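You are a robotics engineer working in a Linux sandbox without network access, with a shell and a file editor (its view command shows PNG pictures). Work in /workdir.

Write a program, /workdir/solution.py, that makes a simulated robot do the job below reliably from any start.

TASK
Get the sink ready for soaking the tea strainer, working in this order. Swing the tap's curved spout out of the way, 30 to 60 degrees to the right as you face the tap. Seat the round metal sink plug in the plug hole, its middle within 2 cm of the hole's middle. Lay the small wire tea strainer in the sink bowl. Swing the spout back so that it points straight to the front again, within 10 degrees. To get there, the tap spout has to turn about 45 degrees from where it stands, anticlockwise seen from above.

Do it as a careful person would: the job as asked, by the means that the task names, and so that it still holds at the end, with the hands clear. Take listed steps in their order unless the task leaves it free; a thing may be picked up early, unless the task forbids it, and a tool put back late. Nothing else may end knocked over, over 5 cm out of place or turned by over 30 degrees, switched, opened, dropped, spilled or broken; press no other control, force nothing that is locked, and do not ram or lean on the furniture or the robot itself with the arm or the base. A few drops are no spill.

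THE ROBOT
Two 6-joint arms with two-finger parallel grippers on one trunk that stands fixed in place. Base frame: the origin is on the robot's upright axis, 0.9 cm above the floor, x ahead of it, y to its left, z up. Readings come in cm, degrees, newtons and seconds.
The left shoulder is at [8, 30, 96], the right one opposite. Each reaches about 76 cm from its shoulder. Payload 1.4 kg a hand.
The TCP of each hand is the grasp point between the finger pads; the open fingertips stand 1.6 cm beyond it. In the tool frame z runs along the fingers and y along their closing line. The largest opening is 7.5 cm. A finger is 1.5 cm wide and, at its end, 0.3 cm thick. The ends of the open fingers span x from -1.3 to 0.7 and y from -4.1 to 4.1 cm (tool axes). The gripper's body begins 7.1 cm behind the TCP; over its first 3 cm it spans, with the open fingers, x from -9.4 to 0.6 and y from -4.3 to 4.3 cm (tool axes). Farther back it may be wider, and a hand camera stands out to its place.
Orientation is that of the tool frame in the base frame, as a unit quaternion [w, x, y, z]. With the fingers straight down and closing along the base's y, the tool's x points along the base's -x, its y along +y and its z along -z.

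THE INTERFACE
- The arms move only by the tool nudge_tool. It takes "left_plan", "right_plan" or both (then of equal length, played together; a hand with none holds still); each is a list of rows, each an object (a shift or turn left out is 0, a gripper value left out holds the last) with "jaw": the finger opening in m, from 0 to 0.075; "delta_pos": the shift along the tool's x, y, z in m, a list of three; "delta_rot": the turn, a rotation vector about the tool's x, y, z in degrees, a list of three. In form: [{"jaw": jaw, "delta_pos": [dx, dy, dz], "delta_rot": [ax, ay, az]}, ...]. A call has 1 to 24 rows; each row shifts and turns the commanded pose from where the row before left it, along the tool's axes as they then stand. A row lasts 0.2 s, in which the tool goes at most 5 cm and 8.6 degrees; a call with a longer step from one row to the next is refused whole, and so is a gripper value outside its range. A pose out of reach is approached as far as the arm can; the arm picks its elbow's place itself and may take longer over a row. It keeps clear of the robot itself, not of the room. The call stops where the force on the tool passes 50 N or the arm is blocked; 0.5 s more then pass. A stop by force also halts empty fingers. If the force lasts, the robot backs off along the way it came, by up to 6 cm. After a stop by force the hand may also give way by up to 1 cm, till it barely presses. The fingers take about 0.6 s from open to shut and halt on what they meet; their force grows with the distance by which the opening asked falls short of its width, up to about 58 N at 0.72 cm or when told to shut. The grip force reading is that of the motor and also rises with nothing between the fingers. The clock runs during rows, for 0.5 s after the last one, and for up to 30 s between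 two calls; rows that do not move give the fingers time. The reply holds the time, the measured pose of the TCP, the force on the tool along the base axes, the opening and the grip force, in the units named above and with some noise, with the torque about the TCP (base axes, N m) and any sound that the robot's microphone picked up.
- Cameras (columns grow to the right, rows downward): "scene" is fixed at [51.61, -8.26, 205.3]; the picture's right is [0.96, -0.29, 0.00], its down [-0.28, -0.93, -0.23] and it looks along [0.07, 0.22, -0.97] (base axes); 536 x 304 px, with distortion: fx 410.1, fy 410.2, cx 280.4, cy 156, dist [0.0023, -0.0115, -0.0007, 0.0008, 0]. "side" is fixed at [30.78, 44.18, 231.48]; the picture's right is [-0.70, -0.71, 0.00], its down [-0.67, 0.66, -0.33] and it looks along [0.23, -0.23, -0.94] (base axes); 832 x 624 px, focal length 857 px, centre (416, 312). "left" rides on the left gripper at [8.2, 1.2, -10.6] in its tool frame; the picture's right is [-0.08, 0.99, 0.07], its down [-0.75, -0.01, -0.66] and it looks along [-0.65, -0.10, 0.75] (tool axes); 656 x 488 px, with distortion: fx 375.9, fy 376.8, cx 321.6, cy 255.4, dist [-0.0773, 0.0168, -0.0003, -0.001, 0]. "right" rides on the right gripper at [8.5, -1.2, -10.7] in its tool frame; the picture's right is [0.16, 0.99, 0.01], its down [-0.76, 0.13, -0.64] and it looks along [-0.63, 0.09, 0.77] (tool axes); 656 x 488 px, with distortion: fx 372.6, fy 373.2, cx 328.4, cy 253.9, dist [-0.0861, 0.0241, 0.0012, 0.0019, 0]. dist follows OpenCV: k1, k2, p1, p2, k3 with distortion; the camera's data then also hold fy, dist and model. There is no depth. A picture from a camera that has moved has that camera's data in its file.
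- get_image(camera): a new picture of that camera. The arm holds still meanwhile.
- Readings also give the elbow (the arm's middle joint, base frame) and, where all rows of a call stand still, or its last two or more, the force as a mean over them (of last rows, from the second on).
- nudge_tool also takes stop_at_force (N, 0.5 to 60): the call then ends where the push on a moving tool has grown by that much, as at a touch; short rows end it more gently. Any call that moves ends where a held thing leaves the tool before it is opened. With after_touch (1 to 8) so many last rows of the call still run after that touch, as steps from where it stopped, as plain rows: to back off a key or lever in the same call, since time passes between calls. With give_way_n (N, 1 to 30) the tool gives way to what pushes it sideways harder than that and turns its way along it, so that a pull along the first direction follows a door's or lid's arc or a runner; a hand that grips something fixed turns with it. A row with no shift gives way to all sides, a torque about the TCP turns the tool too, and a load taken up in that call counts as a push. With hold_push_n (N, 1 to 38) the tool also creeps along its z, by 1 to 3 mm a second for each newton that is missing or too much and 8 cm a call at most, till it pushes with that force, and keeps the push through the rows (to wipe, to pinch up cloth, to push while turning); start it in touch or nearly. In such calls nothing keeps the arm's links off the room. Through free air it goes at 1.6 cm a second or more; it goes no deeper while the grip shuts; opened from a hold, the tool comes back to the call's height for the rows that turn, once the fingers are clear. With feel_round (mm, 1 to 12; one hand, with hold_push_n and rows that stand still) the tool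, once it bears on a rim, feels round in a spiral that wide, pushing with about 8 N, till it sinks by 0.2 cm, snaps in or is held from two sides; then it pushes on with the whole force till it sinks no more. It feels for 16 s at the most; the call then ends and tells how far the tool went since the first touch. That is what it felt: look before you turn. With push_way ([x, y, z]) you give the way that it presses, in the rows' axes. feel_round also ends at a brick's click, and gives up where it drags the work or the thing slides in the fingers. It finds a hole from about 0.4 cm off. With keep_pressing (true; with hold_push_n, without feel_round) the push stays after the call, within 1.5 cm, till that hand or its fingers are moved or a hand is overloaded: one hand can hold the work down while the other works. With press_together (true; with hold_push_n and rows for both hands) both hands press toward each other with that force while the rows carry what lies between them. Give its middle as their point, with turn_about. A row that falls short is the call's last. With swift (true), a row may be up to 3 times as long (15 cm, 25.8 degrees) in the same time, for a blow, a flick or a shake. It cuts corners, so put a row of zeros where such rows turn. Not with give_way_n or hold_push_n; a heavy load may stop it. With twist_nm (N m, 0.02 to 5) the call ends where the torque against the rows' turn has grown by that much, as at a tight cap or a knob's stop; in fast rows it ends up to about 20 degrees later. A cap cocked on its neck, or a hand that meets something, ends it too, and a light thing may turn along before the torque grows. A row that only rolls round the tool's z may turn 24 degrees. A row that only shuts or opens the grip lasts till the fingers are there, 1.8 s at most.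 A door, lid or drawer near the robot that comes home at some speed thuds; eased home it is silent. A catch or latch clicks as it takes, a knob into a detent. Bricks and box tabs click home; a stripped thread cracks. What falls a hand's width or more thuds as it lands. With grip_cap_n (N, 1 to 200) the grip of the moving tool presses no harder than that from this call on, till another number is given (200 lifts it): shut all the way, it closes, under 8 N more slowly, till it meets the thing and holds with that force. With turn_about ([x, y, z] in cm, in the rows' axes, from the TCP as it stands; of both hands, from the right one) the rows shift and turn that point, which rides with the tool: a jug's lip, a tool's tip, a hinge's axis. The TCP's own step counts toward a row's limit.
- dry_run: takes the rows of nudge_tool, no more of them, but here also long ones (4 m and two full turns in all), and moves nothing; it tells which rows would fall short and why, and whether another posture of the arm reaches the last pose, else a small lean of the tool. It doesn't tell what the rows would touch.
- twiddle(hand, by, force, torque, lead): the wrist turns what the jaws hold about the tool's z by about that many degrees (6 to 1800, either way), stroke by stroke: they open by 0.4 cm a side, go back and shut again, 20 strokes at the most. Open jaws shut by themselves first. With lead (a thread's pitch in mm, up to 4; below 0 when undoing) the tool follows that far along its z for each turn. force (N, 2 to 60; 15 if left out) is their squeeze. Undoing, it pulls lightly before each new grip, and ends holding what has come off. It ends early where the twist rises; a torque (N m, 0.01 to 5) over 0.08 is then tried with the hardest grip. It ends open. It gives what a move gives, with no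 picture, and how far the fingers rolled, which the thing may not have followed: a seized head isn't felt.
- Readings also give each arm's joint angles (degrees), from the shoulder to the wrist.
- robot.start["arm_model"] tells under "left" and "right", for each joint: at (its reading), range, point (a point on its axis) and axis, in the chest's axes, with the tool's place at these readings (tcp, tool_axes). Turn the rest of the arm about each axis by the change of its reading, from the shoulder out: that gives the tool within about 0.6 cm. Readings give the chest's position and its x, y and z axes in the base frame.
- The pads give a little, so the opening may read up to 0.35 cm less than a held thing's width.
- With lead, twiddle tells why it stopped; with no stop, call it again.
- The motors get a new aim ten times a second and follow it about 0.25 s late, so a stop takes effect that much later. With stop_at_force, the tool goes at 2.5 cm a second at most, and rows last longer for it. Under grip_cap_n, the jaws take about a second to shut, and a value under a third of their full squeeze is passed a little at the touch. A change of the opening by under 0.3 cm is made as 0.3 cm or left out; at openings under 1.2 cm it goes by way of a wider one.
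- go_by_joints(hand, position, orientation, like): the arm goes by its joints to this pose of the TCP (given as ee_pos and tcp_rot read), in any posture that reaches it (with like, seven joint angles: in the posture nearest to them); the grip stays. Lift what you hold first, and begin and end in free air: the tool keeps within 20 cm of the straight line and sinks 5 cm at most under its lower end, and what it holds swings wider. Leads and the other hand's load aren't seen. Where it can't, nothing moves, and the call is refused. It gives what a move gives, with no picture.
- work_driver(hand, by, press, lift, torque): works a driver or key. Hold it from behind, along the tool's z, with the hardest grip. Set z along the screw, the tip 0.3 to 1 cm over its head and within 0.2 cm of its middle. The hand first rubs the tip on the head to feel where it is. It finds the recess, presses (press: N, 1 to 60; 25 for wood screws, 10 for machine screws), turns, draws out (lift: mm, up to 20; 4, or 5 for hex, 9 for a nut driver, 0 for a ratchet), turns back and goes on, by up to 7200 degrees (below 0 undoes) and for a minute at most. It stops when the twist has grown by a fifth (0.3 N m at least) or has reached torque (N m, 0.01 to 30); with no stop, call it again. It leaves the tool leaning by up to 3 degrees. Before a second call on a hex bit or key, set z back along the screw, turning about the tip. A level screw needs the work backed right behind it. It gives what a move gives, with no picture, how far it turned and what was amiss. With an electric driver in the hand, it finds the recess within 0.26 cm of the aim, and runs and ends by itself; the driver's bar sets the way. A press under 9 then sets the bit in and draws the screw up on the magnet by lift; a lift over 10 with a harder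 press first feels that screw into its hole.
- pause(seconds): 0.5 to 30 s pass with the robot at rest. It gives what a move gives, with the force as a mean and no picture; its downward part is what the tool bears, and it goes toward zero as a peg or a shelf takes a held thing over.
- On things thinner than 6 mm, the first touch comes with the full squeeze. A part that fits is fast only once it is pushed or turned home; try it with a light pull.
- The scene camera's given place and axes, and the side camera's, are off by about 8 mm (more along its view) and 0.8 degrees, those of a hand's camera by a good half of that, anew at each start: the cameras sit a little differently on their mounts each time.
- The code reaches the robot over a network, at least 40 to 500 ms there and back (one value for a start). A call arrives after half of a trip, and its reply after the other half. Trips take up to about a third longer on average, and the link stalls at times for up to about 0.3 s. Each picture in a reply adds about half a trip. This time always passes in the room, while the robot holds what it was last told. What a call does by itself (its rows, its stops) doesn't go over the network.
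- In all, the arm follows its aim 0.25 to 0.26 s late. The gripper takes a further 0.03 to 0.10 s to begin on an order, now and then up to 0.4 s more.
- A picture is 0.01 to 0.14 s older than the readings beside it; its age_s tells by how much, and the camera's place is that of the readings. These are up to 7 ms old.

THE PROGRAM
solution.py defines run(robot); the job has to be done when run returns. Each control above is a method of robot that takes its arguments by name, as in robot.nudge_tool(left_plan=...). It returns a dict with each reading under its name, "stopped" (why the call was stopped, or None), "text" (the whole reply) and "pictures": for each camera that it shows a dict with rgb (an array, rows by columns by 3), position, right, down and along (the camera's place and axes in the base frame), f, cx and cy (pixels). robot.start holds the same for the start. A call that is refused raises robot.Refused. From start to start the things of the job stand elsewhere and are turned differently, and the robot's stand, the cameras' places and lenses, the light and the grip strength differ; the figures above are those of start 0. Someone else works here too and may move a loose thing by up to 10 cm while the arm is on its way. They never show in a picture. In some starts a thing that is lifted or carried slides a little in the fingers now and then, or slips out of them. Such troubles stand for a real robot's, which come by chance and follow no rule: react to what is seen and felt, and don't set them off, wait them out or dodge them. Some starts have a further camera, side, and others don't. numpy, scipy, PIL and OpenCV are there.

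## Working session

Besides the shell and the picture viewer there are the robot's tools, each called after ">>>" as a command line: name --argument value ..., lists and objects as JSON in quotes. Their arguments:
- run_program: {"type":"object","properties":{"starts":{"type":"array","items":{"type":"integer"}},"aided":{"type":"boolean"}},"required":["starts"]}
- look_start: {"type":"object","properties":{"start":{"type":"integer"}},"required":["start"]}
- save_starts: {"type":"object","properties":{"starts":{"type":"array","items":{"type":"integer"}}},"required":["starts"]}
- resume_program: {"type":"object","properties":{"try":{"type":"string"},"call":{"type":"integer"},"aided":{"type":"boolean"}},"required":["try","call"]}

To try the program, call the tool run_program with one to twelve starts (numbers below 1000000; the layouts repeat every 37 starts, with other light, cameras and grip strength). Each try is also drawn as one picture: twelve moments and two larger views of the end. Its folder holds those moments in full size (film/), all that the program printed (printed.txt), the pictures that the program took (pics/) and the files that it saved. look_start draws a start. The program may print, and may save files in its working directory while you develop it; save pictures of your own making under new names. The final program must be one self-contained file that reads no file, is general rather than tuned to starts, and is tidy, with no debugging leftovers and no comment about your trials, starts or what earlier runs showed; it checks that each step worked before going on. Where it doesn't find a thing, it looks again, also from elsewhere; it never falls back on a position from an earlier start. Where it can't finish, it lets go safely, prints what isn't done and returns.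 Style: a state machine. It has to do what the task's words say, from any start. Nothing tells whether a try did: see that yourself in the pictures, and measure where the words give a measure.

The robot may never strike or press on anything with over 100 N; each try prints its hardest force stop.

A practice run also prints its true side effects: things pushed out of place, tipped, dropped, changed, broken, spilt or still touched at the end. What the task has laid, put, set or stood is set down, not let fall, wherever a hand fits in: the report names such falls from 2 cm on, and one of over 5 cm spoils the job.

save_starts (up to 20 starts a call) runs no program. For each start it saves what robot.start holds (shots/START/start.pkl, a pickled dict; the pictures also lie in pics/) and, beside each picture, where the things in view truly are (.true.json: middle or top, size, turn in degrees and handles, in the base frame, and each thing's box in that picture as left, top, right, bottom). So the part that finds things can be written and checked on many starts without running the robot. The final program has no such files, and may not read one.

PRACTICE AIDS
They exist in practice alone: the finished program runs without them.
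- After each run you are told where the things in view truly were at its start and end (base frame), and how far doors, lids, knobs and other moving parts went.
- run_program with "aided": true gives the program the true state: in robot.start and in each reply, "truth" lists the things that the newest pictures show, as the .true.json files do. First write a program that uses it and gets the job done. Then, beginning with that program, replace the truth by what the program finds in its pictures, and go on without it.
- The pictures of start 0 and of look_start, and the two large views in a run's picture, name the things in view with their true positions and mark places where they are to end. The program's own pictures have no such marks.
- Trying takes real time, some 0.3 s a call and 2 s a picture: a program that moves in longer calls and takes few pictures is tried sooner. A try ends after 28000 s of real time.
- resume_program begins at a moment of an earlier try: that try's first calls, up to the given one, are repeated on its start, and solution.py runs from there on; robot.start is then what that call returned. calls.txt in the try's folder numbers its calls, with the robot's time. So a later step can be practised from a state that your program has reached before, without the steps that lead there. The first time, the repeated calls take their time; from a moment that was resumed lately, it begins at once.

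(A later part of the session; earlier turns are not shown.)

```bash
cd /workdir && cat src/a_geom.py src/b_view.py src/c_room.py
```

```text
from collections import Counter
from dataclasses import dataclass
from enum import Enum, auto
from itertools import chain

import cv2
import numpy as np
from scipy import ndimage
from scipy.sparse import csgraph
from scipy.spatial import KDTree
from scipy.spatial.transform import Rotation


# ---------------------------------------------------------------- geometry (cm, radians)

def unit(v):
    v = np.asarray(v, float)
    return v / np.maximum(np.linalg.norm(v, axis=-1, keepdims=True), 1e-12)


def turn(axis, angle):
    """Rotation matrices about one axis, for one angle or many."""
    return Rotation.from_rotvec(np.multiply.outer(angle, unit(axis))).as_matrix()


def pose(rot=np.eye(3), pos=(0, 0, 0)):
    rot, pos = np.asarray(rot, float), np.asarray(pos, float)
    out = np.zeros(np.broadcast_shapes(rot.shape[:-2], pos.shape[:-1]) + (4, 4))
    out[..., :3, :3], out[..., :3, 3], out[..., 3, 3] = rot, pos, 1
    return out


def inverse(frame):
    return np.linalg.inv(frame)


def carry(frame, points):
    return np.asarray(points, float) @ frame[:3, :3].T + frame[:3, 3]


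def shifted(frame, by):
    return pose(frame[..., :3, :3], frame[..., :3, 3] + np.asarray(by, float))


def rotvec(rot):
    return Rotation.from_matrix(rot).as_rotvec()


def small_pose(six):
    return pose(Rotation.from_rotvec(six[..., 3:]).as_matrix(), six[..., :3])


def between(first, last, shares):
    """Poses on the straight way from one pose to another."""
    shares = np.asarray(shares, float)[:, None]
    swing = rotvec(first[:3, :3].T @ last[:3, :3])
    rots = first[:3, :3] @ Rotation.from_rotvec(shares * swing).as_matrix()
    return pose(rots, first[:3, 3] + shares * (last[:3, 3] - first[:3, 3]))


def gap(first, last):
    """Distance (cm) and angle (degrees) between two poses."""
    return (np.linalg.norm(last[:3, 3] - first[:3, 3]),
            np.degrees(np.linalg.norm(rotvec(first[:3, :3].T @ last[:3, :3]))))


def grid(*axes):
    return np.stack([a.ravel() for a in np.meshgrid(*axes, indexing="ij")], 1).astype(float)


X, Y, Z = np.eye(3)


def level_pose(x, y, z, yaw):
    return pose(turn(Z, yaw), np.stack(np.broadcast_arrays(x, y, z), -1))


def attitude(yaw, pitch, lean=0.0):
    """Tool rotations: the fingers pitched out from straight down toward yaw, their closing line leaned off level."""
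    return turn(Z, yaw) @ turn(Y, -pitch) @ np.diag([-1.0, 1, -1]) @ turn(X, lean)


def bearing(direction):
    return np.arctan2(direction[..., 1], direction[..., 0])


def backed(tools, back, up):
    """Tool poses drawn back along the fingers and raised."""
    return shifted(tools, up * Z - back * tools[..., :3, 2])


class Kinematics:
    """One arm: a yaw, three pitches, a wrist yaw and a roll, read from the robot's own arm model."""

    USED = [0, 1, 3, 4, 5, 6]

    def __init__(self, model, chest):
        self.at = np.radians(model["at"])[self.USED]
        self.limits = np.radians(model["range"])[self.USED]
        self.axes = unit(np.array(model["axis"])[self.USED])
        self.points = np.array(model["point"])[self.USED] + chest
        tool_rot = Rotation.from_matrix(np.array(model["tool_axes"]).T).as_matrix()
        self.tool = pose(tool_rot, np.array(model["tcp"]) + chest)
        foot, shoulder, elbow, wrist, yaw_point, roll_point = self.points
        centre = roll_point + self.axes[5] * ((yaw_point - roll_point) @ self.axes[5])
        self.foot = foot
        self.centre_in_tool = carry(inverse(self.tool), centre)
        ahead = np.cross(self.axes[1], Z)
        self.heading = np.arctan2(ahead[1], ahead[0])
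        self.shoulder = np.array([(shoulder - foot) @ ahead, shoulder[2]])
        spans = np.array([elbow - shoulder, wrist - elbow, centre - wrist])
        self.lengths = np.hypot(spans @ ahead, spans[:, 2])
        self.pitches = np.arctan2(spans @ ahead, spans[:, 2]) % (2 * np.pi)
        self.limits[2, 0] = self.at[2] - (self.pitches[1] - self.pitches[0]) + 0.03

    def links(self, joints):
        """How each link has moved from the model's posture: (postures, 6, 4, 4)."""
        joints = np.atleast_2d(joints)
        frames, frame = [], np.eye(4)
        for k in range(6):
            rot = turn(self.axes[k], joints[:, k] - self.at[k])
            frame = frame @ pose(rot, self.points[k] - rot @ self.points[k])
            frames.append(frame)
        return np.stack(frames, 1)

    def forward(self, joints):
        return self.links(joints)[:, 5] @ self.tool

    def solve(self, tools):
        """Elbow-up joints for tool poses, and whether the arm is long enough for them."""
        tools = tools.reshape(-1, 4, 4)
        rot = tools[:, :3, :3]
        centre = rot @ self.centre_in_tool + tools[:, :3, 3]
        ahead = unit((centre - self.foot) * [1, 1, 0])
        hand = np.arctan2((rot[:, :, 2] * ahead).sum(1), rot[:, 2, 2])
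        upper, fore, last = self.lengths
        out = ((centre - self.foot) * ahead).sum(1) - self.shoulder[0] - last * np.sin(hand)
        up = centre[:, 2] - self.shoulder[1] - last * np.cos(hand)
        span = np.hypot(out, up)
        bend = np.arccos(np.clip((span ** 2 - upper ** 2 - fore ** 2) / (2 * upper * fore), -1, 1))
        first = np.arctan2(out, up) - np.arctan2(fore * np.sin(bend), upper + fore * np.cos(bend))
        pitches = np.stack([first, first + bend, hand], 1) - self.pitches
        change = np.zeros((len(tools), 6))
        change[:, 0] = (np.arctan2(ahead[:, 1], ahead[:, 0]) - self.heading) * self.axes[0, 2]
        change[:, 1:4] = np.diff(pitches, axis=1, prepend=0)
        arm = turn(self.axes[0], change[:, 0]) @ turn(self.axes[1], pitches[:, 2])
        rest = arm.transpose(0, 2, 1) @ rot @ self.tool[:3, :3].T
        for k, probe in ((4, self.axes[5]), (5, self.axes[4])):
            moved = rest @ probe
            change[:, k] = np.arctan2(moved @ np.cross(self.axes[k], probe), moved @ probe)
            rest = turn(self.axes[k], -change[:, k]) @ rest
        middle = self.limits.mean(1)
        joints = (self.at + change - middle + np.pi) % (2 * np.pi) - np.pi + middle
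        return joints, span < upper + fore

    def levers(self, joints):
        """How fast the TCP rises with each joint, in each posture."""
        heights = [self.forward(joints + step)[:, 2, 3] for step in 1e-4 * np.eye(6)]
        return (heights - self.forward(joints)[:, 2, 3]).T / 1e-4

    def room(self, joints):
        return np.minimum(joints - self.limits[:, 0], self.limits[:, 1] - joints).min(-1)


# ---------------------------------------------------------------- pictures

class View:
    """A picture with its lens; frame takes the camera's axes (right, down, along) to the world's."""

    def __init__(self, picture):
        self.rgb = np.ascontiguousarray(picture["rgb"], np.uint8)
        self.height, self.width = self.rgb.shape[:2]
        axes = np.array([picture["right"], picture["down"], picture["along"]], float).T
        self.frame = pose(Rotation.from_matrix(axes).as_matrix(), picture["position"])
        self.focal = np.array([picture["f"], picture.get("fy", picture["f"])], float)
        self.centre = np.array([picture["cx"], picture["cy"]], float)
        self.dist = np.array(picture.get("dist", np.zeros(5)), float)

    def project(self, points, frame=None):
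        """Pixels of world points; those far out of view land off the picture."""
        frame = self.frame if frame is None else frame
        local = (np.asarray(points, float) - frame[:3, 3]) @ frame[:3, :3]
        depth = np.maximum(local[..., 2], 1e-3)
        x, y = local[..., 0] / depth, local[..., 1] / depth
        k1, k2, p1, p2, k3 = self.dist
        r2 = np.minimum(x * x + y * y, 3.0)
        gain = 1 + r2 * (k1 + r2 * (k2 + r2 * k3))
        near = r2 < 3.0
        u = x * gain + near * (2 * p1 * x * y + p2 * (r2 + 2 * x * x))
        v = y * gain + near * (p1 * (r2 + 2 * y * y) + 2 * p2 * x * y)
        return np.clip(np.stack([u, v], -1) * self.focal + self.centre, -2e4, 2e4)

    def rays(self, pixels, frame=None):
        frame = self.frame if frame is None else frame
        pixels = np.asarray(pixels, float)
        flat = ((pixels - self.centre) / self.focal).reshape(-1, 1, 2)
        flat = cv2.undistortPoints(flat, np.eye(3), self.dist).reshape(pixels.shape)
        return unit(np.concatenate([flat, np.ones_like(flat[..., :1])], -1)) @ frame[:3, :3].T

    def on_level(self, pixels, height, frame=None):
        """Where the pixels' rays meet a level plane."""
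        eye = (self.frame if frame is None else frame)[:3, 3]
        rays = self.rays(pixels, frame)
        return eye + rays * ((height - eye[2]) / np.minimum(rays[..., 2:], -1e-3))

    def inside(self, pixels, border=2):
        return ((pixels[..., 0] >= border) & (pixels[..., 0] <= self.width - 1 - border)
                & (pixels[..., 1] >= border) & (pixels[..., 1] <= self.height - 1 - border))


def sample(image, pixels):
    """Bilinear values of an image at any array of pixels; zero outside."""
    flat = np.asarray(pixels, np.float32).reshape(-1, 2)
    padded = np.zeros((-(-max(len(flat), 1) // 1024) * 1024, 2), np.float32)
    padded[:len(flat)] = flat
    values = cv2.remap(image, padded.reshape(-1, 1024, 2), None, cv2.INTER_LINEAR)
    return values.reshape((-1,) + image.shape[2:])[:len(flat)].reshape(np.shape(pixels)[:-1] + image.shape[2:])


def blur(image, sigma):
    return cv2.GaussianBlur(image, (0, 0), sigma) if sigma else image


def strokes(*lines):
    """An outline: rows of a point and the direction of its line."""
    return np.concatenate([np.c_[line, unit(np.gradient(line, axis=0))] for line in lines])


def circle(radius, height, count=72, centre=(0, 0, 0), span=(0, 2 * np.pi)):
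    angles = span[0] + (span[1] - span[0]) * (np.arange(count) + 0.5) / count
    return np.c_[radius * np.cos(angles), radius * np.sin(angles), np.full(count, height)] + centre


def tube_sides(line, radius, eye):
    """The two silhouettes of a tube round a line, as seen from eye."""
    sideways = unit(np.cross(np.gradient(line, axis=0), line - eye))
    return line + radius * sideways, line - radius * sideways


def moved(frame, outline):
    return np.c_[carry(frame, outline[:, :3]), outline[:, 3:] @ frame[:3, :3].T]


class Edges:
    """The directions of a picture's edges, free of brightness and colour, for matching outlines."""

    def __init__(self, view, hidden=None):
        self.view = view
        self.open = np.ones(view.rgb.shape[:2], np.float32) if hidden is None else np.float32(~hidden)
        image = blur(np.log(view.rgb.astype(np.float32) + 25), 0.7)
        gx, gy = cv2.Scharr(image, -1, 1, 0) / 32, cv2.Scharr(image, -1, 0, 1) / 32
        energy = (gx * gx + gy * gy).sum(2)
        doubled = np.dstack([(gx * gx - gy * gy).sum(2), 2 * (gx * gy).sum(2)])
        grain = np.percentile(blur(energy, 2)[self.open > 0], 15)
        field = doubled * (self.open / (0.5 * energy + blur(energy, 2.5) + 3 * grain + 1e-4))[..., None]
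        self.fields = {0: field - blur(field, 9) * self.open[..., None]}
        scatter = blur(energy, 2) - np.linalg.norm(blur(doubled, 2), axis=2)
        self.speckle = self.open * scatter / (scatter + 0.1 * blur(energy, 2) + 4 * grain + 1e-4)

    def field(self, soft):
        if soft not in self.fields:
            self.fields[soft] = blur(self.fields[0], soft) * np.float32(np.hypot(soft, 1.2) / 1.2)
        return self.fields[soft]

    def trace(self, outline, frames):
        """Pixels and unit normals of an outline that stands at frames."""
        rots = np.swapaxes(frames[..., :3, :3], -1, -2)
        points = outline[:, :3] @ rots + frames[..., None, :3, 3]
        pixels = self.view.project(points)
        along = unit(self.view.project(points + 0.02 * outline[:, 3:] @ rots) - pixels)
        return pixels, along[..., ::-1] * (1, -1)

    def response(self, pixels, normals, soft=0):
        found = sample(self.field(soft), pixels)
        nx, ny = normals[..., 0], normals[..., 1]
        return found[..., 0] * (nx * nx - ny * ny) + found[..., 1] * 2 * nx * ny

    def match(self, outline, frames, soft=0):
        """How much of an outline lies on edges at each of the frames: 0 by chance, 1 at best."""
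        frames = frames.reshape(-1, 4, 4)
        scores = []
        for part in np.array_split(frames, 1 + len(frames) * len(outline) // 100000):
            stretches = ndimage.uniform_filter1d(self.response(*self.trace(outline, part), soft), 5, axis=1)
            scores.append(np.tanh(stretches / 0.45).mean(1))
        return np.concatenate(scores)

    def speckle_at(self, points, frames):
        """The mean speckle at a thing's points, for each of its frames."""
        placed = points @ np.swapaxes(frames[:, :3, :3], 1, 2) + frames[:, None, :3, 3]
        return sample(self.speckle, self.view.project(placed)).mean(1)

    def shown(self, outline, frame, spacing=0.0):
        """The part of an outline that is in the picture and not behind the hand, thinned to a spacing in pixels."""
        pixels = self.view.project(carry(frame, outline[:, :3]))
        keep = self.view.inside(pixels) & (sample(self.open, pixels) > 0.5)
        outline, pixels = outline[keep], pixels[keep]
        if spacing and len(outline):
            run = np.cumsum(np.minimum(np.linalg.norm(np.diff(pixels, axis=0, prepend=0), axis=1), spacing))
            outline = outline[np.diff(run // spacing, prepend=-1) > 0]
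        return outline

    def settle(self, outline, place, spread, start=None, reaches=(4, 3, 2, 2, 1.5, 1.5, 1.2, 1.2)):
        """Draws an outline onto the nearest edges. place turns parameters into its frame; spread is their prior."""
        spread = np.asarray(spread, float)
        values = np.zeros(len(spread)) if start is None else np.array(start, float)
        if len(outline) < 10:
            return values
        for reach in reaches:
            pixels, normals = self.trace(outline, place(values))
            offsets = np.arange(-2.5 * reach, 2.5 * reach + 0.01, 0.5)
            profile = self.response(pixels[:, None] + offsets[:, None] * normals[:, None], normals[:, None])
            profile = np.minimum(profile, ndimage.uniform_filter1d(profile, 5, axis=0))
            pull = np.maximum(profile, 0) ** 3 * np.exp(-0.5 * (offsets / reach) ** 2)
            miss = pull @ offsets / (pull.sum(1) + 1e-9)
            trust = pull.sum(1) / (pull.sum(1) + 0.25) / reach ** 2
            slopes = self.slopes(outline, place, spread, values)
            normal = slopes.T * trust @ slopes + np.eye(len(spread))
            values += 1.3 * spread * np.linalg.solve(normal, slopes.T * trust @ miss - values / spread)
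        return values

    def search(self, outline, place, spread, seeds=None, softs=(6, 4, 2.5, 1.5), bonus=None, width=20):
        """Finds an outline from coarse to fine, following several guesses; gives the best parameters and score."""
        spread, random = np.asarray(spread, float), np.random.default_rng(0)
        if len(outline) < 20:
            return 0 * spread, 0.0

        def score(trials, soft, part):
            frames = place(trials)
            return (self.match(part, frames, soft) - 0.002 * ((trials / spread) ** 2).sum(1)
                    + (bonus(frames, max(soft, 1.5)) if bonus else 0))

        trials = random.normal(0, spread, (200 * width, len(spread))) if seeds is None else seeds
        slopes = self.slopes(outline, place, spread, 0 * spread)
        sparse = outline[::1 + len(outline) // 150]
        for soft in softs:
            scatter = np.linalg.cholesky(inverse(slopes.T @ slopes / len(slopes) / (0.5 * soft) ** 2
                                                 + 4 * np.eye(len(spread))))
            kept = trials[best_apart(trials / spread @ inverse(scatter).T, score(trials, soft, sparse), 1.5, width)]
            steps = random.normal(0, 1, (len(kept), 60, len(spread))) @ scatter.T * spread
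            trials = np.r_[kept, (kept[:, None] + steps).reshape(-1, len(spread))]
        kept = trials[best_apart(trials / spread @ inverse(scatter).T, score(trials, 1, sparse), 2, 5)]
        fits = np.array([self.settle(outline, place, spread, start, (2.5, 2, 2, 1.5, 1.5, 1.2, 1.2)) for start in kept])
        fits = np.r_[fits, kept]
        scores = score(fits, 0, outline)
        return fits[scores.argmax()], scores.max()

    def slopes(self, outline, place, spread, values):
        """How far each point of an outline moves across its line, in pixels, for one spread of each parameter."""
        pixels, normals = self.trace(outline, place(values))
        nudged = self.trace(outline, place(values + 0.01 * np.diag(spread)))[0]
        return ((nudged - pixels) * normals).sum(2).T * 100


# ---------------------------------------------------------------- the sink unit's shape
# Sink frame: origin in the middle of the bowl's floor, x toward the tap, y to the left, z up.

COUNTER, RIM = 17.0, 17.3
FRONT, BACK, LEFT_WALL = -31.5, 30.4, 42.5
HOLE = np.array([3.0, 0.0, 0.0])
TAP = np.array([23.5, 0.0, 0.0])
SPOUT_REACH, SPOUT_BEND, SPOUT_MOUTH, SPOUT_RADIUS = 19.0, 42.8, 37.4, 1.05
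DRAIN_RINGS = ((4.56, 0.0), (3.05, 0.0), (2.03, 0.2))
PLUG_RADIUS = 3.38
PLUG_SPHERES = np.r_[np.c_[circle(2.8, 0.6, 8), np.full(8, 0.6)], [(0, 0, 1.7, 1.1)]]
STRAINER_SPHERES = np.r_[np.c_[circle(2.3, -1.0, 6), np.full(6, 1.4)], [(0, 0, -2.0, 1.9), (4.2, 0, -0.2, 0.6)],
                         grid((-6, -8.5, -11, -13.6), (-0.5, 0.5), [-0.1], [0.4])]
STRAINER_FEET = np.array([(-14.1, 0, -0.3), (-14.1, 0, 0.05), (3.5, 0, 0.05), (-0.9, 0, -3.8)])
UPRIGHT = pose(turn(Y, np.radians(-13.8)), (0, 0, 3.9))
OVERTURNED = pose(turn(X, np.pi), (0, 0, 0.15))


def box_distance(points, centre, half, corner=0.0):
    """Signed distance to a box with rounded corners, in as many dimensions as centre has."""
    over = np.abs(points[..., :len(centre)] - centre) - half + corner
    return np.linalg.norm(np.maximum(over, 0), axis=-1) + np.minimum(over.max(-1), 0) - corner


def level_under(points):
    return np.where(box_distance(points, (0, 0), (18.45, 22.97), 4.85) < 0, 0.0, COUNTER)


def spout_line(angle):
    """The middle line of the spout from its foot to its mouth, swung anticlockwise by angle."""
    bend = np.linspace(0, np.pi, 25)
    rise, drop = np.linspace(27, SPOUT_BEND - 1, 12), np.linspace(SPOUT_BEND - 0.7, SPOUT_MOUTH, 8)
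    out = np.r_[0 * rise, SPOUT_REACH / 2 * (1 - np.cos(bend)), 0 * drop + SPOUT_REACH]
    up = np.r_[rise, SPOUT_BEND + SPOUT_REACH / 2 * np.sin(bend), drop]
    return TAP + np.outer(out, turn(Z, angle) @ -X) + np.outer(up, Z)


def spout_distance(points, angle):
    local = (points - TAP) @ turn(Z, angle)
    out, side, up = -local[..., 0], local[..., 1], local[..., 2]
    arc = np.hypot(out - SPOUT_REACH / 2, up - SPOUT_BEND) - SPOUT_REACH / 2
    mouth = np.hypot(out - SPOUT_REACH, np.maximum(SPOUT_MOUTH - up, 0))
    return np.hypot(np.where(up > SPOUT_BEND, arc, mouth), side) - SPOUT_RADIUS - 0.2


def room_distance(points):
    """Distance to the counter, the bowl, the walls, the shelf and the tap's body with its lever."""
    x, y, z = points[..., 0], points[..., 1], points[..., 2]
    beside = np.maximum(-box_distance(points, (0, 0), (17.8, 22.3), 5), FRONT - x)
    above = z - np.where(np.abs(y) < 27.5, RIM, COUNTER)
    top = np.hypot(np.maximum(beside, 0), np.maximum(above, 0)) + np.minimum(np.maximum(beside, above), 0)
    floor = np.maximum(z, FRONT - 4 - x)
    column = np.hypot(np.hypot(x - TAP[0], y), np.maximum(z - SPOUT_BEND, 0)) - 2.5
    lever = box_distance(points, (TAP[0], -4, 25), (2.5, 4, 9))
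    shelf = box_distance(points, (20, -80, 76), (12, 60, 16))
    return np.min([top, floor, column, lever, shelf, BACK - x, LEFT_WALL - y], 0)


def arm_spheres(kin):
    """Spheres that cover the arm in the model's posture: rows of link, x, y, z, radius."""
    _, shoulder, elbow, wrist = kin.points[:4]
    across, rows = kin.axes[1], []
    centre = carry(kin.tool, kin.centre_in_tool)
    tube = turn(across, np.arctan2(6, 24.5)) @ unit(wrist - elbow)
    motor = unit(kin.points[4] - centre)
    rows += [(1, *(shoulder + share * (elbow - shoulder)), 4.0) for share in (0.5, 0.67, 0.84, 1)]
    for side in (-1.2, 1.2):
        rows += [(2, *(wrist - back * tube + side * across), 3.0) for back in (0, 4, 8, 12, 16, 20)]
    rows += [(3, *(centre + out * motor), 3.5) for out in (4, 7)]
    rows += [(3, *((centre + wrist) / 2), 3.8), (4, *centre, 3.2)]
    hand = [(-4.4, 0, -13, 3.0), (-4.4, 0, -10, 3.0)]
    hand += [(x, y, z, 1.2) for x, y, z in grid((-8.4, -4.4, -0.4), (-3.4, 3.4), (-9, -6.8))]
    rows += [(5, *carry(kin.tool, row[:3]), row[3]) for row in hand]
    return np.array(rows)


def camera_spheres(camera):
    """The hand camera and its stalk in the tool frame: rows of x, y, z, radius."""
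    cube = camera[:3, 3] - 2.0 * camera[:3, 2]
    root = np.array([-2.0, 0.0, cube[2]])
    return np.array([(*cube, 1.8)] + [(*(root + share * (cube - root)), 0.8) for share in (0.3, 0.5, 0.7)])


def finger_spheres(opening, tips=True):
    shape = [(-4.0, 0.7, -3.0, 0.8), (-0.4, 1.3, -5.3, 1.2), (-5.5, 1.3, -5.3, 1.2)]
    if tips:
        shape += [(-0.2, 0.15, 1.2, 0.4), (-0.1, 0.3, -1.2, 0.7), (-2.5, 0.3, -1.2, 0.5)]
    return np.array([(x, side * (opening / 2 + y), z, r) for x, y, z, r in shape for side in (-1, 1)])


def placed_spheres(frame, spheres):
    return np.c_[carry(frame, spheres[:, :3]), spheres[:, 3]]


def spheres_distance(points, spheres):
    distance, nearest = KDTree(spheres[:, :3]).query(points)
    return distance - spheres[nearest, 3]
```

```bash
cd /workdir && cat src/d_arm.py
```

```text
# ---------------------------------------------------------------- moving

WIDE = 7.5


class Setback(Exception):
    """A step did not work out and may be tried again."""


class World:
    """What is known of the room: the sink's frame, the spout's angle and spheres round loose things."""

    def __init__(self):
        self.sink = None
        self.spout = 0.0
        self.loose = {}

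    def loose_distance(self, points, ignore=()):
        return np.min([np.full(points.shape[:-1], np.inf)]
                      + [spheres_distance(points, spheres) for name, spheres in self.loose.items()
                         if name not in ignore and len(spheres)], 0)

    def distance(self, points, ignore=()):
        distance = np.minimum(room_distance(points), self.loose_distance(points, ignore))
        return distance if "spout" in ignore else np.minimum(distance, spout_distance(points, self.spout))


def leg(first, last):
    return np.linspace(first, last, int(np.abs(last - first).max() / 0.02) + 2)


def shortest_way(nodes, free):
    """Free postures from the first node to the second by way of the others, or None."""
    cost = np.linalg.norm((nodes[:, None] - nodes) * [5, 4, 3, 2, 2, 1], axis=2) + 0.3
    for _ in range(3000):
        total, toward_goal = csgraph.dijkstra(cost, indices=1, return_predecessors=True)
        if not np.isfinite(total[0]):
            break
        way, node = [nodes[:1]], 0
        while node != 1:
            step = toward_goal[node]
            way.append(leg(nodes[node], nodes[step])[1:])
            if not (free(way[-1][::6]).all() and free(way[-1]).all()):
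                cost[node, step] = cost[step, node] = np.inf
                break
            node = step
        else:
            return np.concatenate(way)
    return None


class Arm:
    """One arm with its camera. Poses are in the sink frame unless they are called measured or commanded.

    The readings differ from the truth by errors in the sink's pose (6), the joints (6) and the hand (6),
    which a Kalman filter learns from the sink's outline in each picture.
    """

    DOUBT = np.r_[1.8, 1.8, 1.5, np.radians([0.3, 0.3, 1.2, 0.4, 0.5, 0.3, 1.8, 1.5, 2.5]),
                  0.35, 0.35, 0.35, np.radians([0.35, 0.35, 0.35])]
    FRICTION = np.radians([0.15, 0.7, 0.4, 0.2, 0.2, 0.1])
    STIFFNESS = np.array([8000, 8000, 8000, 2000, 1000, 1000])
    TUCKED = np.radians([0, -22, 108, 84, 90, 0])

    def __init__(self, robot, side, world):
        self.robot, self.side, self.world = robot, side, world
        self.kin = Kinematics(robot.start["arm_model"][side], np.array(robot.start["chest position"]))
        self.read(robot.start)
        self.commanded, self.looked_from = self.measured, self.joints
        self.jaw, self.way_out = WIDE, None
        self.lens = View(robot.start["pictures"][side])
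        self.mount = inverse(self.measured) @ self.lens.frame
        self.camera = fit_camera(robot.start["pictures"][side], self.mount, self.opening)
        self.body = arm_spheres(self.kin)
        self.load = np.zeros((0, 4))
        self.errors, self.doubt = np.zeros(18), np.diag(self.DOUBT ** 2)
        self.poor_eyes = []
        self.random = np.random.default_rng(0)

    def read(self, reply):
        w, x, y, z = reply[self.side + "_tcp_rot"]
        self.measured = pose(Rotation.from_quat([x, y, z, w]).as_matrix(), reply[self.side + "_ee_pos"])
        self.joints = np.radians(reply[self.side + "_joint angles"])[Kinematics.USED]
        self.opening = reply[self.side + "_width"]
        self.force = np.array(reply[self.side + "_ft_force"])
        self.reply = reply

    def to_sink(self, errors=None):
        errors = self.errors if errors is None else errors
        return inverse(self.world.sink @ small_pose(errors[..., :6]))

    def tool_at(self, joints, errors=None):
        errors = self.errors if errors is None else errors
        return self.to_sink(errors) @ self.kin.forward(joints + errors[..., 6:12]) @ small_pose(errors[..., 12:])

    @property
    def tool(self):
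        return (self.tool_at(self.joints) @ inverse(self.kin.forward(self.joints)))[0] @ self.measured

    @property
    def foot(self):
        return carry(self.to_sink(), self.kin.foot)

    def solve(self, tools):
        """The joint readings at which the tool truly has these poses, and their room (below 0: out of reach)."""
        joints, reached = self.kin.solve(inverse(self.to_sink()) @ tools @ inverse(small_pose(self.errors[12:])))
        joints = joints - self.errors[6:12]
        return joints, np.where(reached, self.kin.room(joints), -1.0)

    def postures(self, tools):
        """Joint readings for tool poses; where one can't be had, the fingers are pitched farther out until it can."""
        tools = np.reshape(tools, (-1, 4, 4))
        across = np.cross(tools[-1, :3, 3] - self.foot, Z)
        joints, room = self.solve(tools)
        for angle in np.radians(np.arange(1.5, 31, 1.5)):
            short = room < 0.015
            if not short.any():
                return joints
            joints[short], room[short] = self.solve(pose(turn(across, angle) @ tools[short, :3, :3], tools[short, :3, 3]))
        raise Setback(f"the {self.side} arm does not reach")

    def look(self):
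        """Takes a picture and learns from it where the hand is; gives its edges and the sink's score."""
        view = View(self.robot.get_image(camera=self.side)["pictures"][self.side])
        self.measured = view.frame @ inverse(self.mount)
        kept = np.r_[np.ones(12), np.full(6, np.exp(-np.linalg.norm(self.joints - self.looked_from) / 1.5))]
        self.looked_from, self.errors = self.joints, kept * self.errors
        self.doubt = np.outer(kept, kept) * self.doubt + np.diag((1 - kept ** 2) * self.DOUBT ** 2)
        nudged = inverse(self.tool_at(self.joints)) @ self.tool_at(self.joints, self.errors + 1e-4 * np.eye(18))
        effect = np.c_[nudged[:, :3, 3], rotvec(nudged[:, :3, :3])].T / 1e-4
        scatter, tool = np.linalg.cholesky(effect @ self.doubt @ effect.T), self.tool

        def place(values):
            return tool @ inverse(tool @ small_pose(values @ scatter.T))

        view.frame = tool @ self.camera
        edges = Edges(view, hand_mask(view, self.camera, self.opening))
        values, score, firmness = fit_sink(edges, place, np.ones(6))
        if score > 0.3:
            gain = self.doubt @ effect.T @ inverse(scatter).T
            share = firmness @ inverse(firmness + np.eye(6))
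            self.errors = self.errors + gain @ share @ values
            self.doubt = self.doubt - gain @ share @ gain.T
            view.frame = self.tool @ self.camera
        return edges, score

    def look_out(self):
        """Draws the hand up and in, and gives a coarse view from there of what lies ahead, in the base frame."""
        lookout = self.kin.forward(np.radians([0, -35, 105, 70, 90, 0]))[0]
        raised = pose(self.measured[:3, :3], (*self.measured[:2, 3], max(self.measured[2, 3], 100)))
        self.play([raised, *between(raised, lookout, np.linspace(0.1, 1, 10))])
        picture = self.robot.get_image(camera=self.side)["pictures"][self.side]
        smaller = {name: picture[name] / 2 for name in ("f", "fy", "cx", "cy") if name in picture}
        return View({**picture, **smaller, "rgb": cv2.pyrDown(np.uint8(picture["rgb"]))})

    def holds(self):
        return len(self.load) > 0 and self.opening > 0.1

    def note_place(self):
        points, radii = self.spheres(self.joints)
        self.world.loose[self.side] = np.c_[points[0], radii + 2]

    def spheres(self, joints, opening=None):
        """Spheres round the arm in each posture. Given an opening, the parts that are meant to touch are left out."""
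        fingers = np.r_[finger_spheres(self.jaw), self.load] if opening is None else finger_spheres(opening, tips=False)
        hand = placed_spheres(self.kin.tool, np.r_[camera_spheres(self.camera), fingers])
        rows = np.r_[self.body, np.c_[np.full(len(hand), 5), hand]]
        links = (self.to_sink() @ self.kin.links(joints + self.errors[6:12]))[:, :, :3]
        points = np.empty((len(links), len(rows), 3))
        for link in range(1, 6):
            on = rows[:, 0] == link
            points[:, on] = (links[:, link] @ np.c_[rows[on, 1:4], np.ones(on.sum())].T).transpose(0, 2, 1)
        return points, rows[:, 4]

    def clearance(self, joints, ignore=(), opening=None):
        points, radii = self.spheres(joints, opening)
        return (self.world.distance(points, (self.side, *ignore)) - radii).min(1)

    def strain(self, tools, ignore, opening=4.5):
        """What poses cost for lying near the room or the joints' limits; infinite where they can't be had."""
        joints, room = self.solve(tools)
        cost, fine = np.full(len(room), np.inf), room > 0.04
        if fine.any():
            clearance = self.clearance(joints[fine], ignore, opening)
            cost[fine] = np.where(clearance > 0.2, np.maximum(2.7 - clearance, 0) ** 2, np.inf)
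        return cost + 100 * np.maximum(0.2 - room, 0) ** 2 + 12 * np.maximum(0.75 - joints[:, 2], 0) ** 2

    def route(self, goal, margin):
        """Postures that lead from here to the goal through free air; a load stays over the counter or the bowl."""
        ends = np.array([self.joints, goal])
        end_tools = self.kin.forward(ends)
        end_room = self.clearance(ends)
        brink = min(FRONT + 10, self.tool_at(ends)[:, 0, 3].min() - 2) if len(self.load) else -np.inf

        def free(joints):
            away = np.linalg.norm(self.kin.forward(joints)[:, None, :3, 3] - end_tools[:, :3, 3], axis=2)
            needed = np.minimum(margin, (end_room - 0.3 + 0.15 * away).min(1))
            return (self.clearance(joints) >= needed) & (self.tool_at(joints)[:, 0, 3] > brink)

        near = np.repeat(end_tools, 600, 0)
        widths = self.random.uniform(0.2, 1, (len(near), 1))
        swings = Rotation.from_rotvec(widths * self.random.normal(0, 0.45, (len(near), 3))).as_matrix()
        shifts = widths * self.random.uniform((-16, -12, 0), (10, 12, 34), (len(near), 3))
        vias, reached = self.kin.solve(pose(swings @ near[:, :3, :3], near[:, :3, 3] + shifts))
        vias = self.random.permutation(vias[reached & (self.kin.room(vias) > 0.06)])
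        way = shortest_way(np.r_[ends, vias[free(vias)][:140]], free)
        if way is None:
            raise Setback(f"no free way for the {self.side} arm")
        for _ in range(25):
            first, last = np.sort(self.random.choice(len(way), 2, replace=False))
            shortcut = leg(way[first], way[last])
            if free(shortcut).all():
                way = np.r_[way[:first], shortcut, way[last + 1:]]
        return way

    def play(self, aims, rest=1, **options):
        """Runs the tool through commanded poses, with the fingers at jaw."""
        rows, last = [], self.commanded
        for aim in list(aims) + [aims[-1]] * rest:
            far, angle = gap(last, aim)
            count = max(1, int(np.ceil(max(far / 4.5, angle / 8))))
            for step in between(last, aim, np.arange(1, count + 1) / count):
                delta = inverse(last) @ step
                rows.append(({"delta_pos": (delta[:3, 3] / 100).tolist(), "jaw": self.jaw / 100,
                              "delta_rot": np.degrees(rotvec(delta[:3, :3])).tolist()}, step))
                last = step
        for first in range(0, len(rows), 24):
            plan, steps = zip(*rows[first:first + 24])
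            reply = self.robot.nudge_tool(**{self.side + "_plan": list(plan)}, **options)
            self.read(reply)
            self.commanded = steps[-1]
            if reply["stopped"] or "commanded pose is now" in reply["text"]:
                self.commanded = self.measured
                raise Setback(f"the {self.side} arm was stopped: {reply['stopped']}")

    def set_jaw(self, opening, **options):
        self.jaw = opening
        self.play([self.commanded], rest=3, **options)

    def glide(self, *goals, pace=1.5, push=0):
        """Moves straight through poses, aiming ahead by as much as the soft joints trail their command.

        With push (N), the joints are wound up to press straight down that hard meanwhile.
        """
        way = [self.tool]
        for goal in goals:
            far, angle = gap(way[-1], goal)
            count = max(1, int(np.ceil(max(far / pace, angle / (3 * pace)))))
            way += list(between(way[-1], goal, np.arange(1, count + 1) / count))
        here = self.kin.solve(self.measured)[0]
        joints, aims = np.r_[here, self.postures(way[1:])], []
        lag = np.clip(self.kin.solve(self.commanded)[0] - here, -0.045, 0.045)[0]
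        for posture, step in zip(joints, np.diff(joints, axis=0, prepend=here)):
            lag += np.clip(step / 0.012, -1, 1) * np.maximum(self.FRICTION - np.sign(step) * lag, 0)
            aims.append(posture + lag)
        if push:
            pushes = push * np.r_[0.25, 0.5, 0.75, 1, np.ones(len(aims)), 0.7, 0.35, 0]
            aims = np.array([aims[0]] * 4 + aims + [aims[-1]] * 3)
            aims -= pushes[:, None] * self.kin.levers(aims) / self.STIFFNESS
        self.play(self.kin.forward(np.clip(aims, *self.kin.limits.T)))

    def settle(self, goal, within=0.25, pace=1.0):
        for _ in range(4):
            self.glide(goal, pace=pace)
            if gap(self.tool, goal)[0] < within:
                break

    def travel(self, joints, pace=3.5, margin=2.5):
        """Goes to a posture through free air, the slower the nearer it comes to anything."""
        postures = self.route(joints, margin)
        way, paces = self.kin.forward(postures), np.clip(0.5 * self.clearance(postures), 1.3, pace)
        aims, last = [], self.commanded
        for step, following, most in zip(way[1:-1], way[2:], paces[2:]):
            far, angle = gap(last, following)
            if far > most or angle > 2.2 * most:
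                aims.append(step)
                last = step
        self.play(aims + [way[-1]])

    def park(self):
        """Draws the hand in to the shoulder, high up and to the side where there is room."""
        outward = -np.sign(self.kin.foot[1]) * np.radians([35, 20, 50, 5, -10, -25])
        postures = self.TUCKED + np.outer(outward, np.eye(6)[0])
        self.travel(postures[np.minimum(self.clearance(postures), 9).argmax()])

    def grasp(self, tool, way_in, force):
        """Comes in to a pose from an offset (back, up) and shuts the fingers there."""
        self.way_out = (self.jaw, way_in)
        self.settle(backed(tool, *way_in), 0.35)
        self.settle(tool, 0.3)
        self.set_jaw(0, grip_cap_n=force)

    def release(self):
        """Opens the fingers and leaves the way they came."""
        (jaw, (back, up)), self.way_out, self.load = self.way_out, None, self.load[:0]
        self.set_jaw(jaw)
        self.glide(backed(self.tool, 1.9 * back, 1.9 * up))

    def viewpoint(self, points, distance, way):
        """A posture in which the hand camera shows the points from about that far, looking about that way."""
        middle = points.mean(0)
        ahead = carry(self.world.sink, middle) - self.kin.foot
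        yaw = self.kin.at[0] + (bearing(ahead) - self.kin.heading) * self.kin.axes[0, 2]
        centre = np.array([yaw, 0.3, 1.35, 0.8, np.pi / 2, 0])
        joints = centre + self.random.uniform(-1, 1, (40000, 6)) * (0.7, 0.9, 0.75, 0.65, 0.8, 1.6)
        cameras = self.tool_at(joints) @ self.camera
        sight = middle - cameras[:, :3, 3]
        local = (points - cameras[:, None, :3, 3]) @ cameras[:, :3, :3]
        covered = np.pad(hand_mask(self.lens, self.camera, self.jaw)[1:-1, 1:-1], 1, constant_values=True)
        freedom = np.float32(np.minimum(ndimage.distance_transform_edt(~covered) / 30, 1))
        shown = sample(freedom, self.lens.project(local, np.eye(4)))
        scores = (unit(sight) @ way - 2 * np.abs(np.log(np.linalg.norm(sight, axis=1) / distance))
                  - 0.15 * np.abs(joints - self.joints).sum(1) - 0.15 * np.abs(joints - centre)[:, 4:].sum(1))
        for eye in self.poor_eyes:
            scores -= 0.3 * np.maximum(8 - np.linalg.norm(cameras[:, :3, 3] - eye, axis=1), 0)
        best = np.argsort(-scores - 6 * shown.mean(1))[:2500]
        best = best[self.clearance(joints[best]) > 3.5]
        if not len(best):
            raise Setback(f"no viewpoint for the {self.side} hand")
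        scores = [scores[k] + 6 * (shown[k] * in_sight(points, cameras[k, :3, 3])).mean() for k in best]
        return joints[best[np.argmax(scores)]]

    def inspect(self, points, distance, way):
        self.jaw = WIDE
        self.travel(self.viewpoint(points, distance, way))
        return self.look()

    def shun_viewpoint(self):
        self.poor_eyes.append((self.tool @ self.camera)[:3, 3])
```

```bash
cd /workdir && cat src/e_find.py src/f_things.py
```

```text
# ---------------------------------------------------------------- finding the fingers and the sink

def best_apart(trials, scores, apart, count):
    """Indices of the best trials that differ from one another by at least apart in some parameter."""
    order, chosen = np.argsort(-scores)[:20000], []
    while len(order) and len(chosen) < count:
        chosen.append(order[0])
        order = order[(np.abs(trials[order] - trials[order[0]]) >= apart).any(1)]
    return chosen


def finger_outline(opening):
    edges = (((0.5, 0.29, 1.5), (0.6, 0.71, -1.2), 18), ((0.6, 0.71, -1.2), (0.6, 1.87, -4.0), 18),
             ((-1.06, 0.0, 1.2), (-4.55, 0.16, -3.0), 24), ((0.5, 0.03, 1.62), (0.5, 0.22, 1.62), 4))
    return strokes(*[(np.linspace(*edge) + (0, opening / 2, 0)) * (1, side, 1) for side in (-1, 1) for edge in edges])


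def hand_mask(view, camera, opening):
    """Where the gripper covers its own camera's picture."""
    finger = np.array([(0.6, 0, 1.7), (0.6, 0.3, 1.7), (-1.1, 0, 1.3), (-6.5, 0.1, -4.5), (0.6, 2.3, -4.8),
                       (0.6, 2.3, -7.0), (-6.5, 2.3, -7.0), (-6.5, 0, -7.0)]) + (0, opening / 2, 0)
    mask = np.zeros((view.height, view.width), np.uint8)
    for part in (finger, finger * (1, -1, 1), grid((0.6, -9), (-4.6, 4.6), (-5.9, -11))):
        cv2.fillConvexPoly(mask, cv2.convexHull(np.int32(view.project(part, camera))), 1)
    return cv2.dilate(mask, np.ones((9, 9), np.uint8)) > 0


def fit_camera(picture, camera, opening):
    """The hand camera's place in the tool frame, corrected by where the open fingers show."""
    view = View(picture)
    view.frame = camera
    edges, outline = Edges(view), finger_outline(opening)
    shifts = grid(np.arange(-1.2, 1.21, 0.08), np.arange(-1.2, 1.21, 0.16), np.arange(-2, 2.1, 0.25)) @ camera[:3, :3].T
    scores = edges.match(outline[::2], pose(pos=shifts), 1.5)
    fits = [small_pose(edges.settle(outline, small_pose, [0.5] * 3 + [0.004] * 3, np.r_[shifts[k], 0, 0, 0]))
            for k in best_apart(shifts, scores, 0.3, 6)]
    scores = edges.match(outline, np.array(fits))
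    return inverse(fits[scores.argmax()]) @ camera


def rounded_box(centre, half, corner, height, step=0.25):
    points = []
    for k, signs in enumerate(((1, 1), (-1, 1), (-1, -1), (1, -1), (1, 1))):
        middle = np.r_[np.add(centre, np.subtract(half, corner) * signs), 0]
        points.append(circle(corner, height, 16, middle, (k * np.pi / 2, (k + 1) * np.pi / 2)))
    points = np.concatenate(points)[:65]
    run = np.r_[0, np.cumsum(np.linalg.norm(np.diff(points, axis=0), axis=1))]
    return np.stack([np.interp(np.arange(0, run[-1], step), run, column) for column in points.T], 1)


def in_sight(points, eye):
    """Which points the counter doesn't hide from eye."""
    if eye[2] <= RIM:
        return (points[..., 2] < COUNTER) & (box_distance(eye, (0, 0), (18.45, 22.97), 4.85) < 0)
    share = np.maximum(RIM - points[..., 2:3], 0) / (eye[2] - np.minimum(points[..., 2:3], RIM))
    at_rim = points[..., :3] + share * (eye - points[..., :3])
    return (points[..., 2] > COUNTER - 0.6) | (box_distance(at_rim, (0, 0), (18.45, 22.97), 4.85) < -0.3)


def sink_outline(eye):
    lines = [rounded_box((3, 0), (25.5, 27), 2.4, 17.1), rounded_box((0, 0), (18.45, 22.97), 4.85, 16.92),
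             rounded_box((0, 0), (17, 21.55), 4.15, 0.46), np.linspace((BACK, -60, COUNTER), (BACK, 40, COUNTER), 100),
             *[circle(radius, height, centre=HOLE) for radius, height in DRAIN_RINGS],
             *tube_sides(np.linspace(TAP + 27 * Z, TAP + 40 * Z, 30), SPOUT_RADIUS, eye),
             *tube_sides(np.linspace(TAP + 18.5 * Z, TAP + 25 * Z, 20), 1.8, eye)]
    outline = strokes(*lines)
    return outline[in_sight(outline, eye)]


def speckle_contrast(edges, frames, soft):
    """How much more speckled the counter round the sink shows than the steel rim, for each of the sink's frames."""
    stone = rounded_box((3, 0), (26.7, 28.7), 2, COUNTER, 3)
    steel = (3, 0, 0) + (stone - (3, 0, 0)) * (0.89, 0.88, 1)
    pairs = np.stack([stone, steel])
    maps = np.dstack([blur(edges.speckle, soft) / (blur(edges.open, soft) + 1e-3), edges.open])
    scores = []
    for part in np.array_split(frames, 1 + len(frames) // 1000):
        points = pairs @ part[:, None, :3, :3].transpose(0, 1, 3, 2) + part[:, None, None, :3, 3]
        found = sample(maps, edges.view.project(points))
        scores.append(((found[:, 0, :, 0] - found[:, 1, :, 0]) * (found[..., 1].min(1) > 0.99)).mean(1))
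    return np.concatenate(scores)


def find_sink(view):
    """The sink's frame from a fixed camera, searched all over the robot's reach; and the fit's score."""
    edges = Edges(view)
    usual_floor = 91.0 - COUNTER
    trials = grid(np.arange(10, 85, 2), np.arange(-95, 96, 2), [usual_floor], np.radians(np.arange(-72, 73, 4)))
    facing = trials[:, 0] * np.cos(trials[:, 3]) + trials[:, 1] * np.sin(trials[:, 3])
    trials = trials[(facing > 45) & (facing < 95)]
    frames = level_pose(*trials.T)
    rims = strokes(rounded_box((3, 0), (25.5, 27), 2, RIM, 5), rounded_box((0, 0), (18.45, 22.97), 4.85, COUNTER, 4))
    scores = speckle_contrast(edges, frames, 1.5) + edges.match(rims, frames, 2.5)
    fits = []
    for rough in frames[best_apart(trials, scores, (5, 5, 1, 0.12), 10)]:
        def place(six):
            return shifted(rough, COUNTER * Z) @ small_pose(six) @ pose(pos=-COUNTER * Z)

        values, score, _ = fit_sink(edges, place, np.array([2, 2, 1.5, 0.01, 0.01, 0.04]), 3)
        fits.append((place(values * (1, 1, 1, 0, 0, 1)), score))
    return max(fits, key=lambda fit: fit[1])


def fit_sink(edges, place, spread, width=20):
    """The parameters of place that put the sink's outline on its edges, their score and their firmness."""
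    rough = place(0 * spread)
    outline = edges.shown(sink_outline(carry(inverse(rough), edges.view.frame[:3, 3])), rough, 4)
    if len(outline) < 20:
        return 0 * spread, 0.0, None
    values, score = edges.search(outline, place, spread, width=width,
                                 bonus=lambda frames, soft: speckle_contrast(edges, frames, soft))
    slopes = edges.slopes(outline, place, spread, values)
    trust = np.clip(edges.response(*edges.trace(outline, place(values))), 0, 1) / 20
    return values, score, slopes.T * trust @ slopes


# ---------------------------------------------------------------- finding the spout, the plug and the strainer

def find_spout(edges):
    """The spout's angle and its score: the streaks of the chrome run along the tube and end at its sides."""
    eye, angles, scores = edges.view.frame[:3, 3], np.radians(np.arange(-30, 85, 0.5)), []
    for angle in angles:
        line = spout_line(angle)[21:]
        within = strokes(*[side for radius in (0.2, 0.6, 1.05) for side in tube_sides(line, radius, eye)])
        beside = strokes(*[side for radius in (1.7, 2.1) for side in tube_sides(line, radius, eye)])
        scores.append(edges.match(within, np.eye(4), 1)[0] - edges.match(beside, np.eye(4), 1)[0])
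    return angles[np.argmax(scores)], max(scores)


def plug_outline():
    """The plug's edge, stem and knob as seen from its own +x."""
    near, far = (-1.45, 1.45), (np.pi - 1.45, np.pi + 1.45)
    return strokes(circle(PLUG_RADIUS, 0.33, 64), circle(0.5, 1.0, 8, span=near),
                   circle(0.92, 2.0, 16, span=near), circle(0.83, 2.47, 16, span=far))


def find_plug(edges, near=(0, 0), within=30):
    """The middle of the plug's underside on the bowl's floor, and its score."""
    eye, outline = edges.view.frame[:3, 3], plug_outline()
    drain = strokes(*[circle(radius, height, 48, HOLE) for radius, height in DRAIN_RINGS])
    drain_seen = ndimage.median_filter(edges.response(*edges.trace(drain, np.eye(4)), 1), 9).clip(0, 0.5)
    knob = np.r_[circle(0.4, 1.2, 6), circle(0.8, 2.2, 10)]

    def facing(points):
        return pose(turn(Z, np.arctan2(eye[1] - points[..., 1], eye[0] - points[..., 0])), points)

    def clues(frames, soft=0):
        """The chrome knob sparkles, and no ring of the drain may show through the plug."""
        covered = np.linalg.norm(frames[:, None, :2, 3] - drain[:, :2], axis=2) < PLUG_RADIUS - 0.2
        return 0.7 * (edges.speckle_at(knob, frames) - 0.5) - covered @ drain_seen / 80

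    spots = grid(np.arange(-15, 15.1, 0.25), np.arange(-19.5, 19.6, 0.25), [0])
    spots = spots[in_sight(spots, eye) & (np.linalg.norm(spots[:, :2] - near[:2], axis=1) < within)]
    fits = [(HOLE, 0.0)]
    if len(spots):
        frames = facing(spots)
        for spot in spots[best_apart(spots, edges.match(outline[::2], frames, 1.5) + clues(frames), 1.0, 6)]:
            shift, score = edges.search(outline, lambda by: facing(spot + by), (0.6, 0.6, 0.15), softs=(2.5, 1.5, 1),
                                        bonus=clues, width=3)
            fits.append((spot + shift, score))
    return max(fits, key=lambda fit: fit[1])


def strainer_wire():
    """The handle's wire. The strainer's frame has its origin in the middle of the rim's top, the handle along -x."""
    side = np.r_[np.linspace((-3.6, 0.92, -0.1), (-5.3, 0.58, -0.1), 5)[:-1],
                 np.linspace((-5.3, 0.58, -0.1), (-13.4, 0.78, -0.2), 22)]
    return np.r_[side, circle(0.78, -0.2, 8, (-13.4, 0, 0), (0.5 * np.pi, 1.5 * np.pi)), side[::-1] * (1, -1, 1)]


def openness(edges, frames):
    """1 where the strainer's rim shows as a wide ring, 0 where it is seen edge on and any line would fit it."""
    sight = unit(edges.view.frame[:3, 3] - frames[..., :3, 3])
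    return np.clip((np.abs((sight * frames[..., :3, 2]).sum(-1)) - 0.15) / 0.25, 0, 1)


def strainer_score(edges, rim, handle, frames, soft=0):
    parts = np.array([edges.match(rim, frames, soft), edges.match(handle, frames, soft)])
    return 0.75 * parts.min(0) + 0.25 * parts.max(0)


def find_strainer(edges, low, high, level, lying):
    """The strainer's frame, with its cup between two corners on a level surface, and its score."""
    spots = grid(np.arange(low[0], high[0], 0.35), np.arange(low[1], high[1], 0.35), [level])
    cups = spots + lying[:3, 3]
    spots = spots[in_sight(cups, edges.view.frame[:3, 3]) & (sample(edges.open, edges.view.project(cups)) > 0.5)]
    if not len(spots):
        return None, 0.0
    rim, handle, scores, guesses = strokes(circle(3.37, 0, 32)), strokes(strainer_wire())[::2], [], []
    for yaw in np.arange(10) * np.pi / 5:
        frames = level_pose(*spots.T, yaw) @ lying
        scores.append(edges.match(rim, frames, 1.5) * openness(edges, frames))
    for spot in spots[best_apart(spots, np.max(scores, 0), 0.8, 30)]:
        trials = grid((-0.25, 0, 0.25), (-0.25, 0, 0.25), [0], np.radians(np.arange(0, 360, 2.5))) + (*spot, 0)
        frames = level_pose(*trials.T) @ lying
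        scores = strainer_score(edges, rim, handle, frames, 1.5) * openness(edges, frames)
        guesses += [(*trials[k], scores[k]) for k in best_apart(trials, scores, (9, 9, 9, 0.3), 3)]
    guesses = np.array(guesses)
    chosen = guesses[best_apart(guesses[:, :4], guesses[:, 4], (1.5, 1.5, 1.5, 0.15), 6), :4]
    fits = [fit_strainer(edges, level_pose(*guess) @ lying, (0.4, 0.4, 0.25, 0.04, 0.02, 0.06)) for guess in chosen]
    return max([(frame, score * openness(edges, frame)) for frame, score in fits], key=lambda fit: fit[1])


def fit_strainer(edges, rough, spread, width=5):
    """Refines a rough frame of the strainer. Its wire shows at least two pixels wide."""
    eye = carry(inverse(rough), edges.view.frame[:3, 3])
    thickness = np.hypot(0.08, 0.8 * np.linalg.norm(eye + 8 * X) / edges.view.focal[0])
    rim = strokes(circle(3.55, 0, 60), circle(3.16, 0, 52))
    handle = strokes(*tube_sides(strainer_wire(), thickness, eye))
    values, _ = edges.search(np.r_[rim, handle], lambda six: rough @ small_pose(six), spread,
                             softs=(2.5, 1.5, 1, 0.7), width=width)
    frame = rough @ small_pose(values)
    return frame, strainer_score(edges, rim, handle, frame)[0]


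COUNTER_CELLS = grid(np.arange(-30, 12, 1.5), np.arange(-72, -28, 1.5), [COUNTER + 2.4])


def green_cells(edges):
    """For each cell of the counter: 1 where it shows green like the sponge and the brush, -1 where not, 0 unseen."""
    pixels = edges.view.project(COUNTER_CELLS)
    seen = sample(edges.open, pixels) > 0.99
    if seen.sum() < 200:
        return np.zeros(len(seen))
    green = sample(np.log(blur(np.float32(edges.view.rgb), 1.5) + 10), pixels) @ (-1, 1, 0)
    return seen * np.where(green - np.median(green[seen]) > 0.25, 1, -1)


def find_bottle(edges):
    """Where the washing-up liquid stands on the counter, and its score."""
    eye = edges.view.frame[:3, 3]
    heights = np.arange(0.5, 18, 0.4)
    side = np.c_[0 * heights, np.interp(heights, (12, 14, 17, 18), (3.2, 2.7, 1.55, 1.45)), heights]
    outline = strokes(side, side * (1, -1, 1), *[circle(3.2, up, 12, span=(-1.1, 1.1)) for up in (0.1, 4.3, 10.2)])
    spots = grid(np.arange(-5, 28, 0.4), np.arange(-66, -30, 0.4), [COUNTER])
    scores = edges.match(outline[::2], level_pose(*spots.T, bearing(eye - spots)), 1.5)
    return spots[scores.argmax()], scores.max()
```

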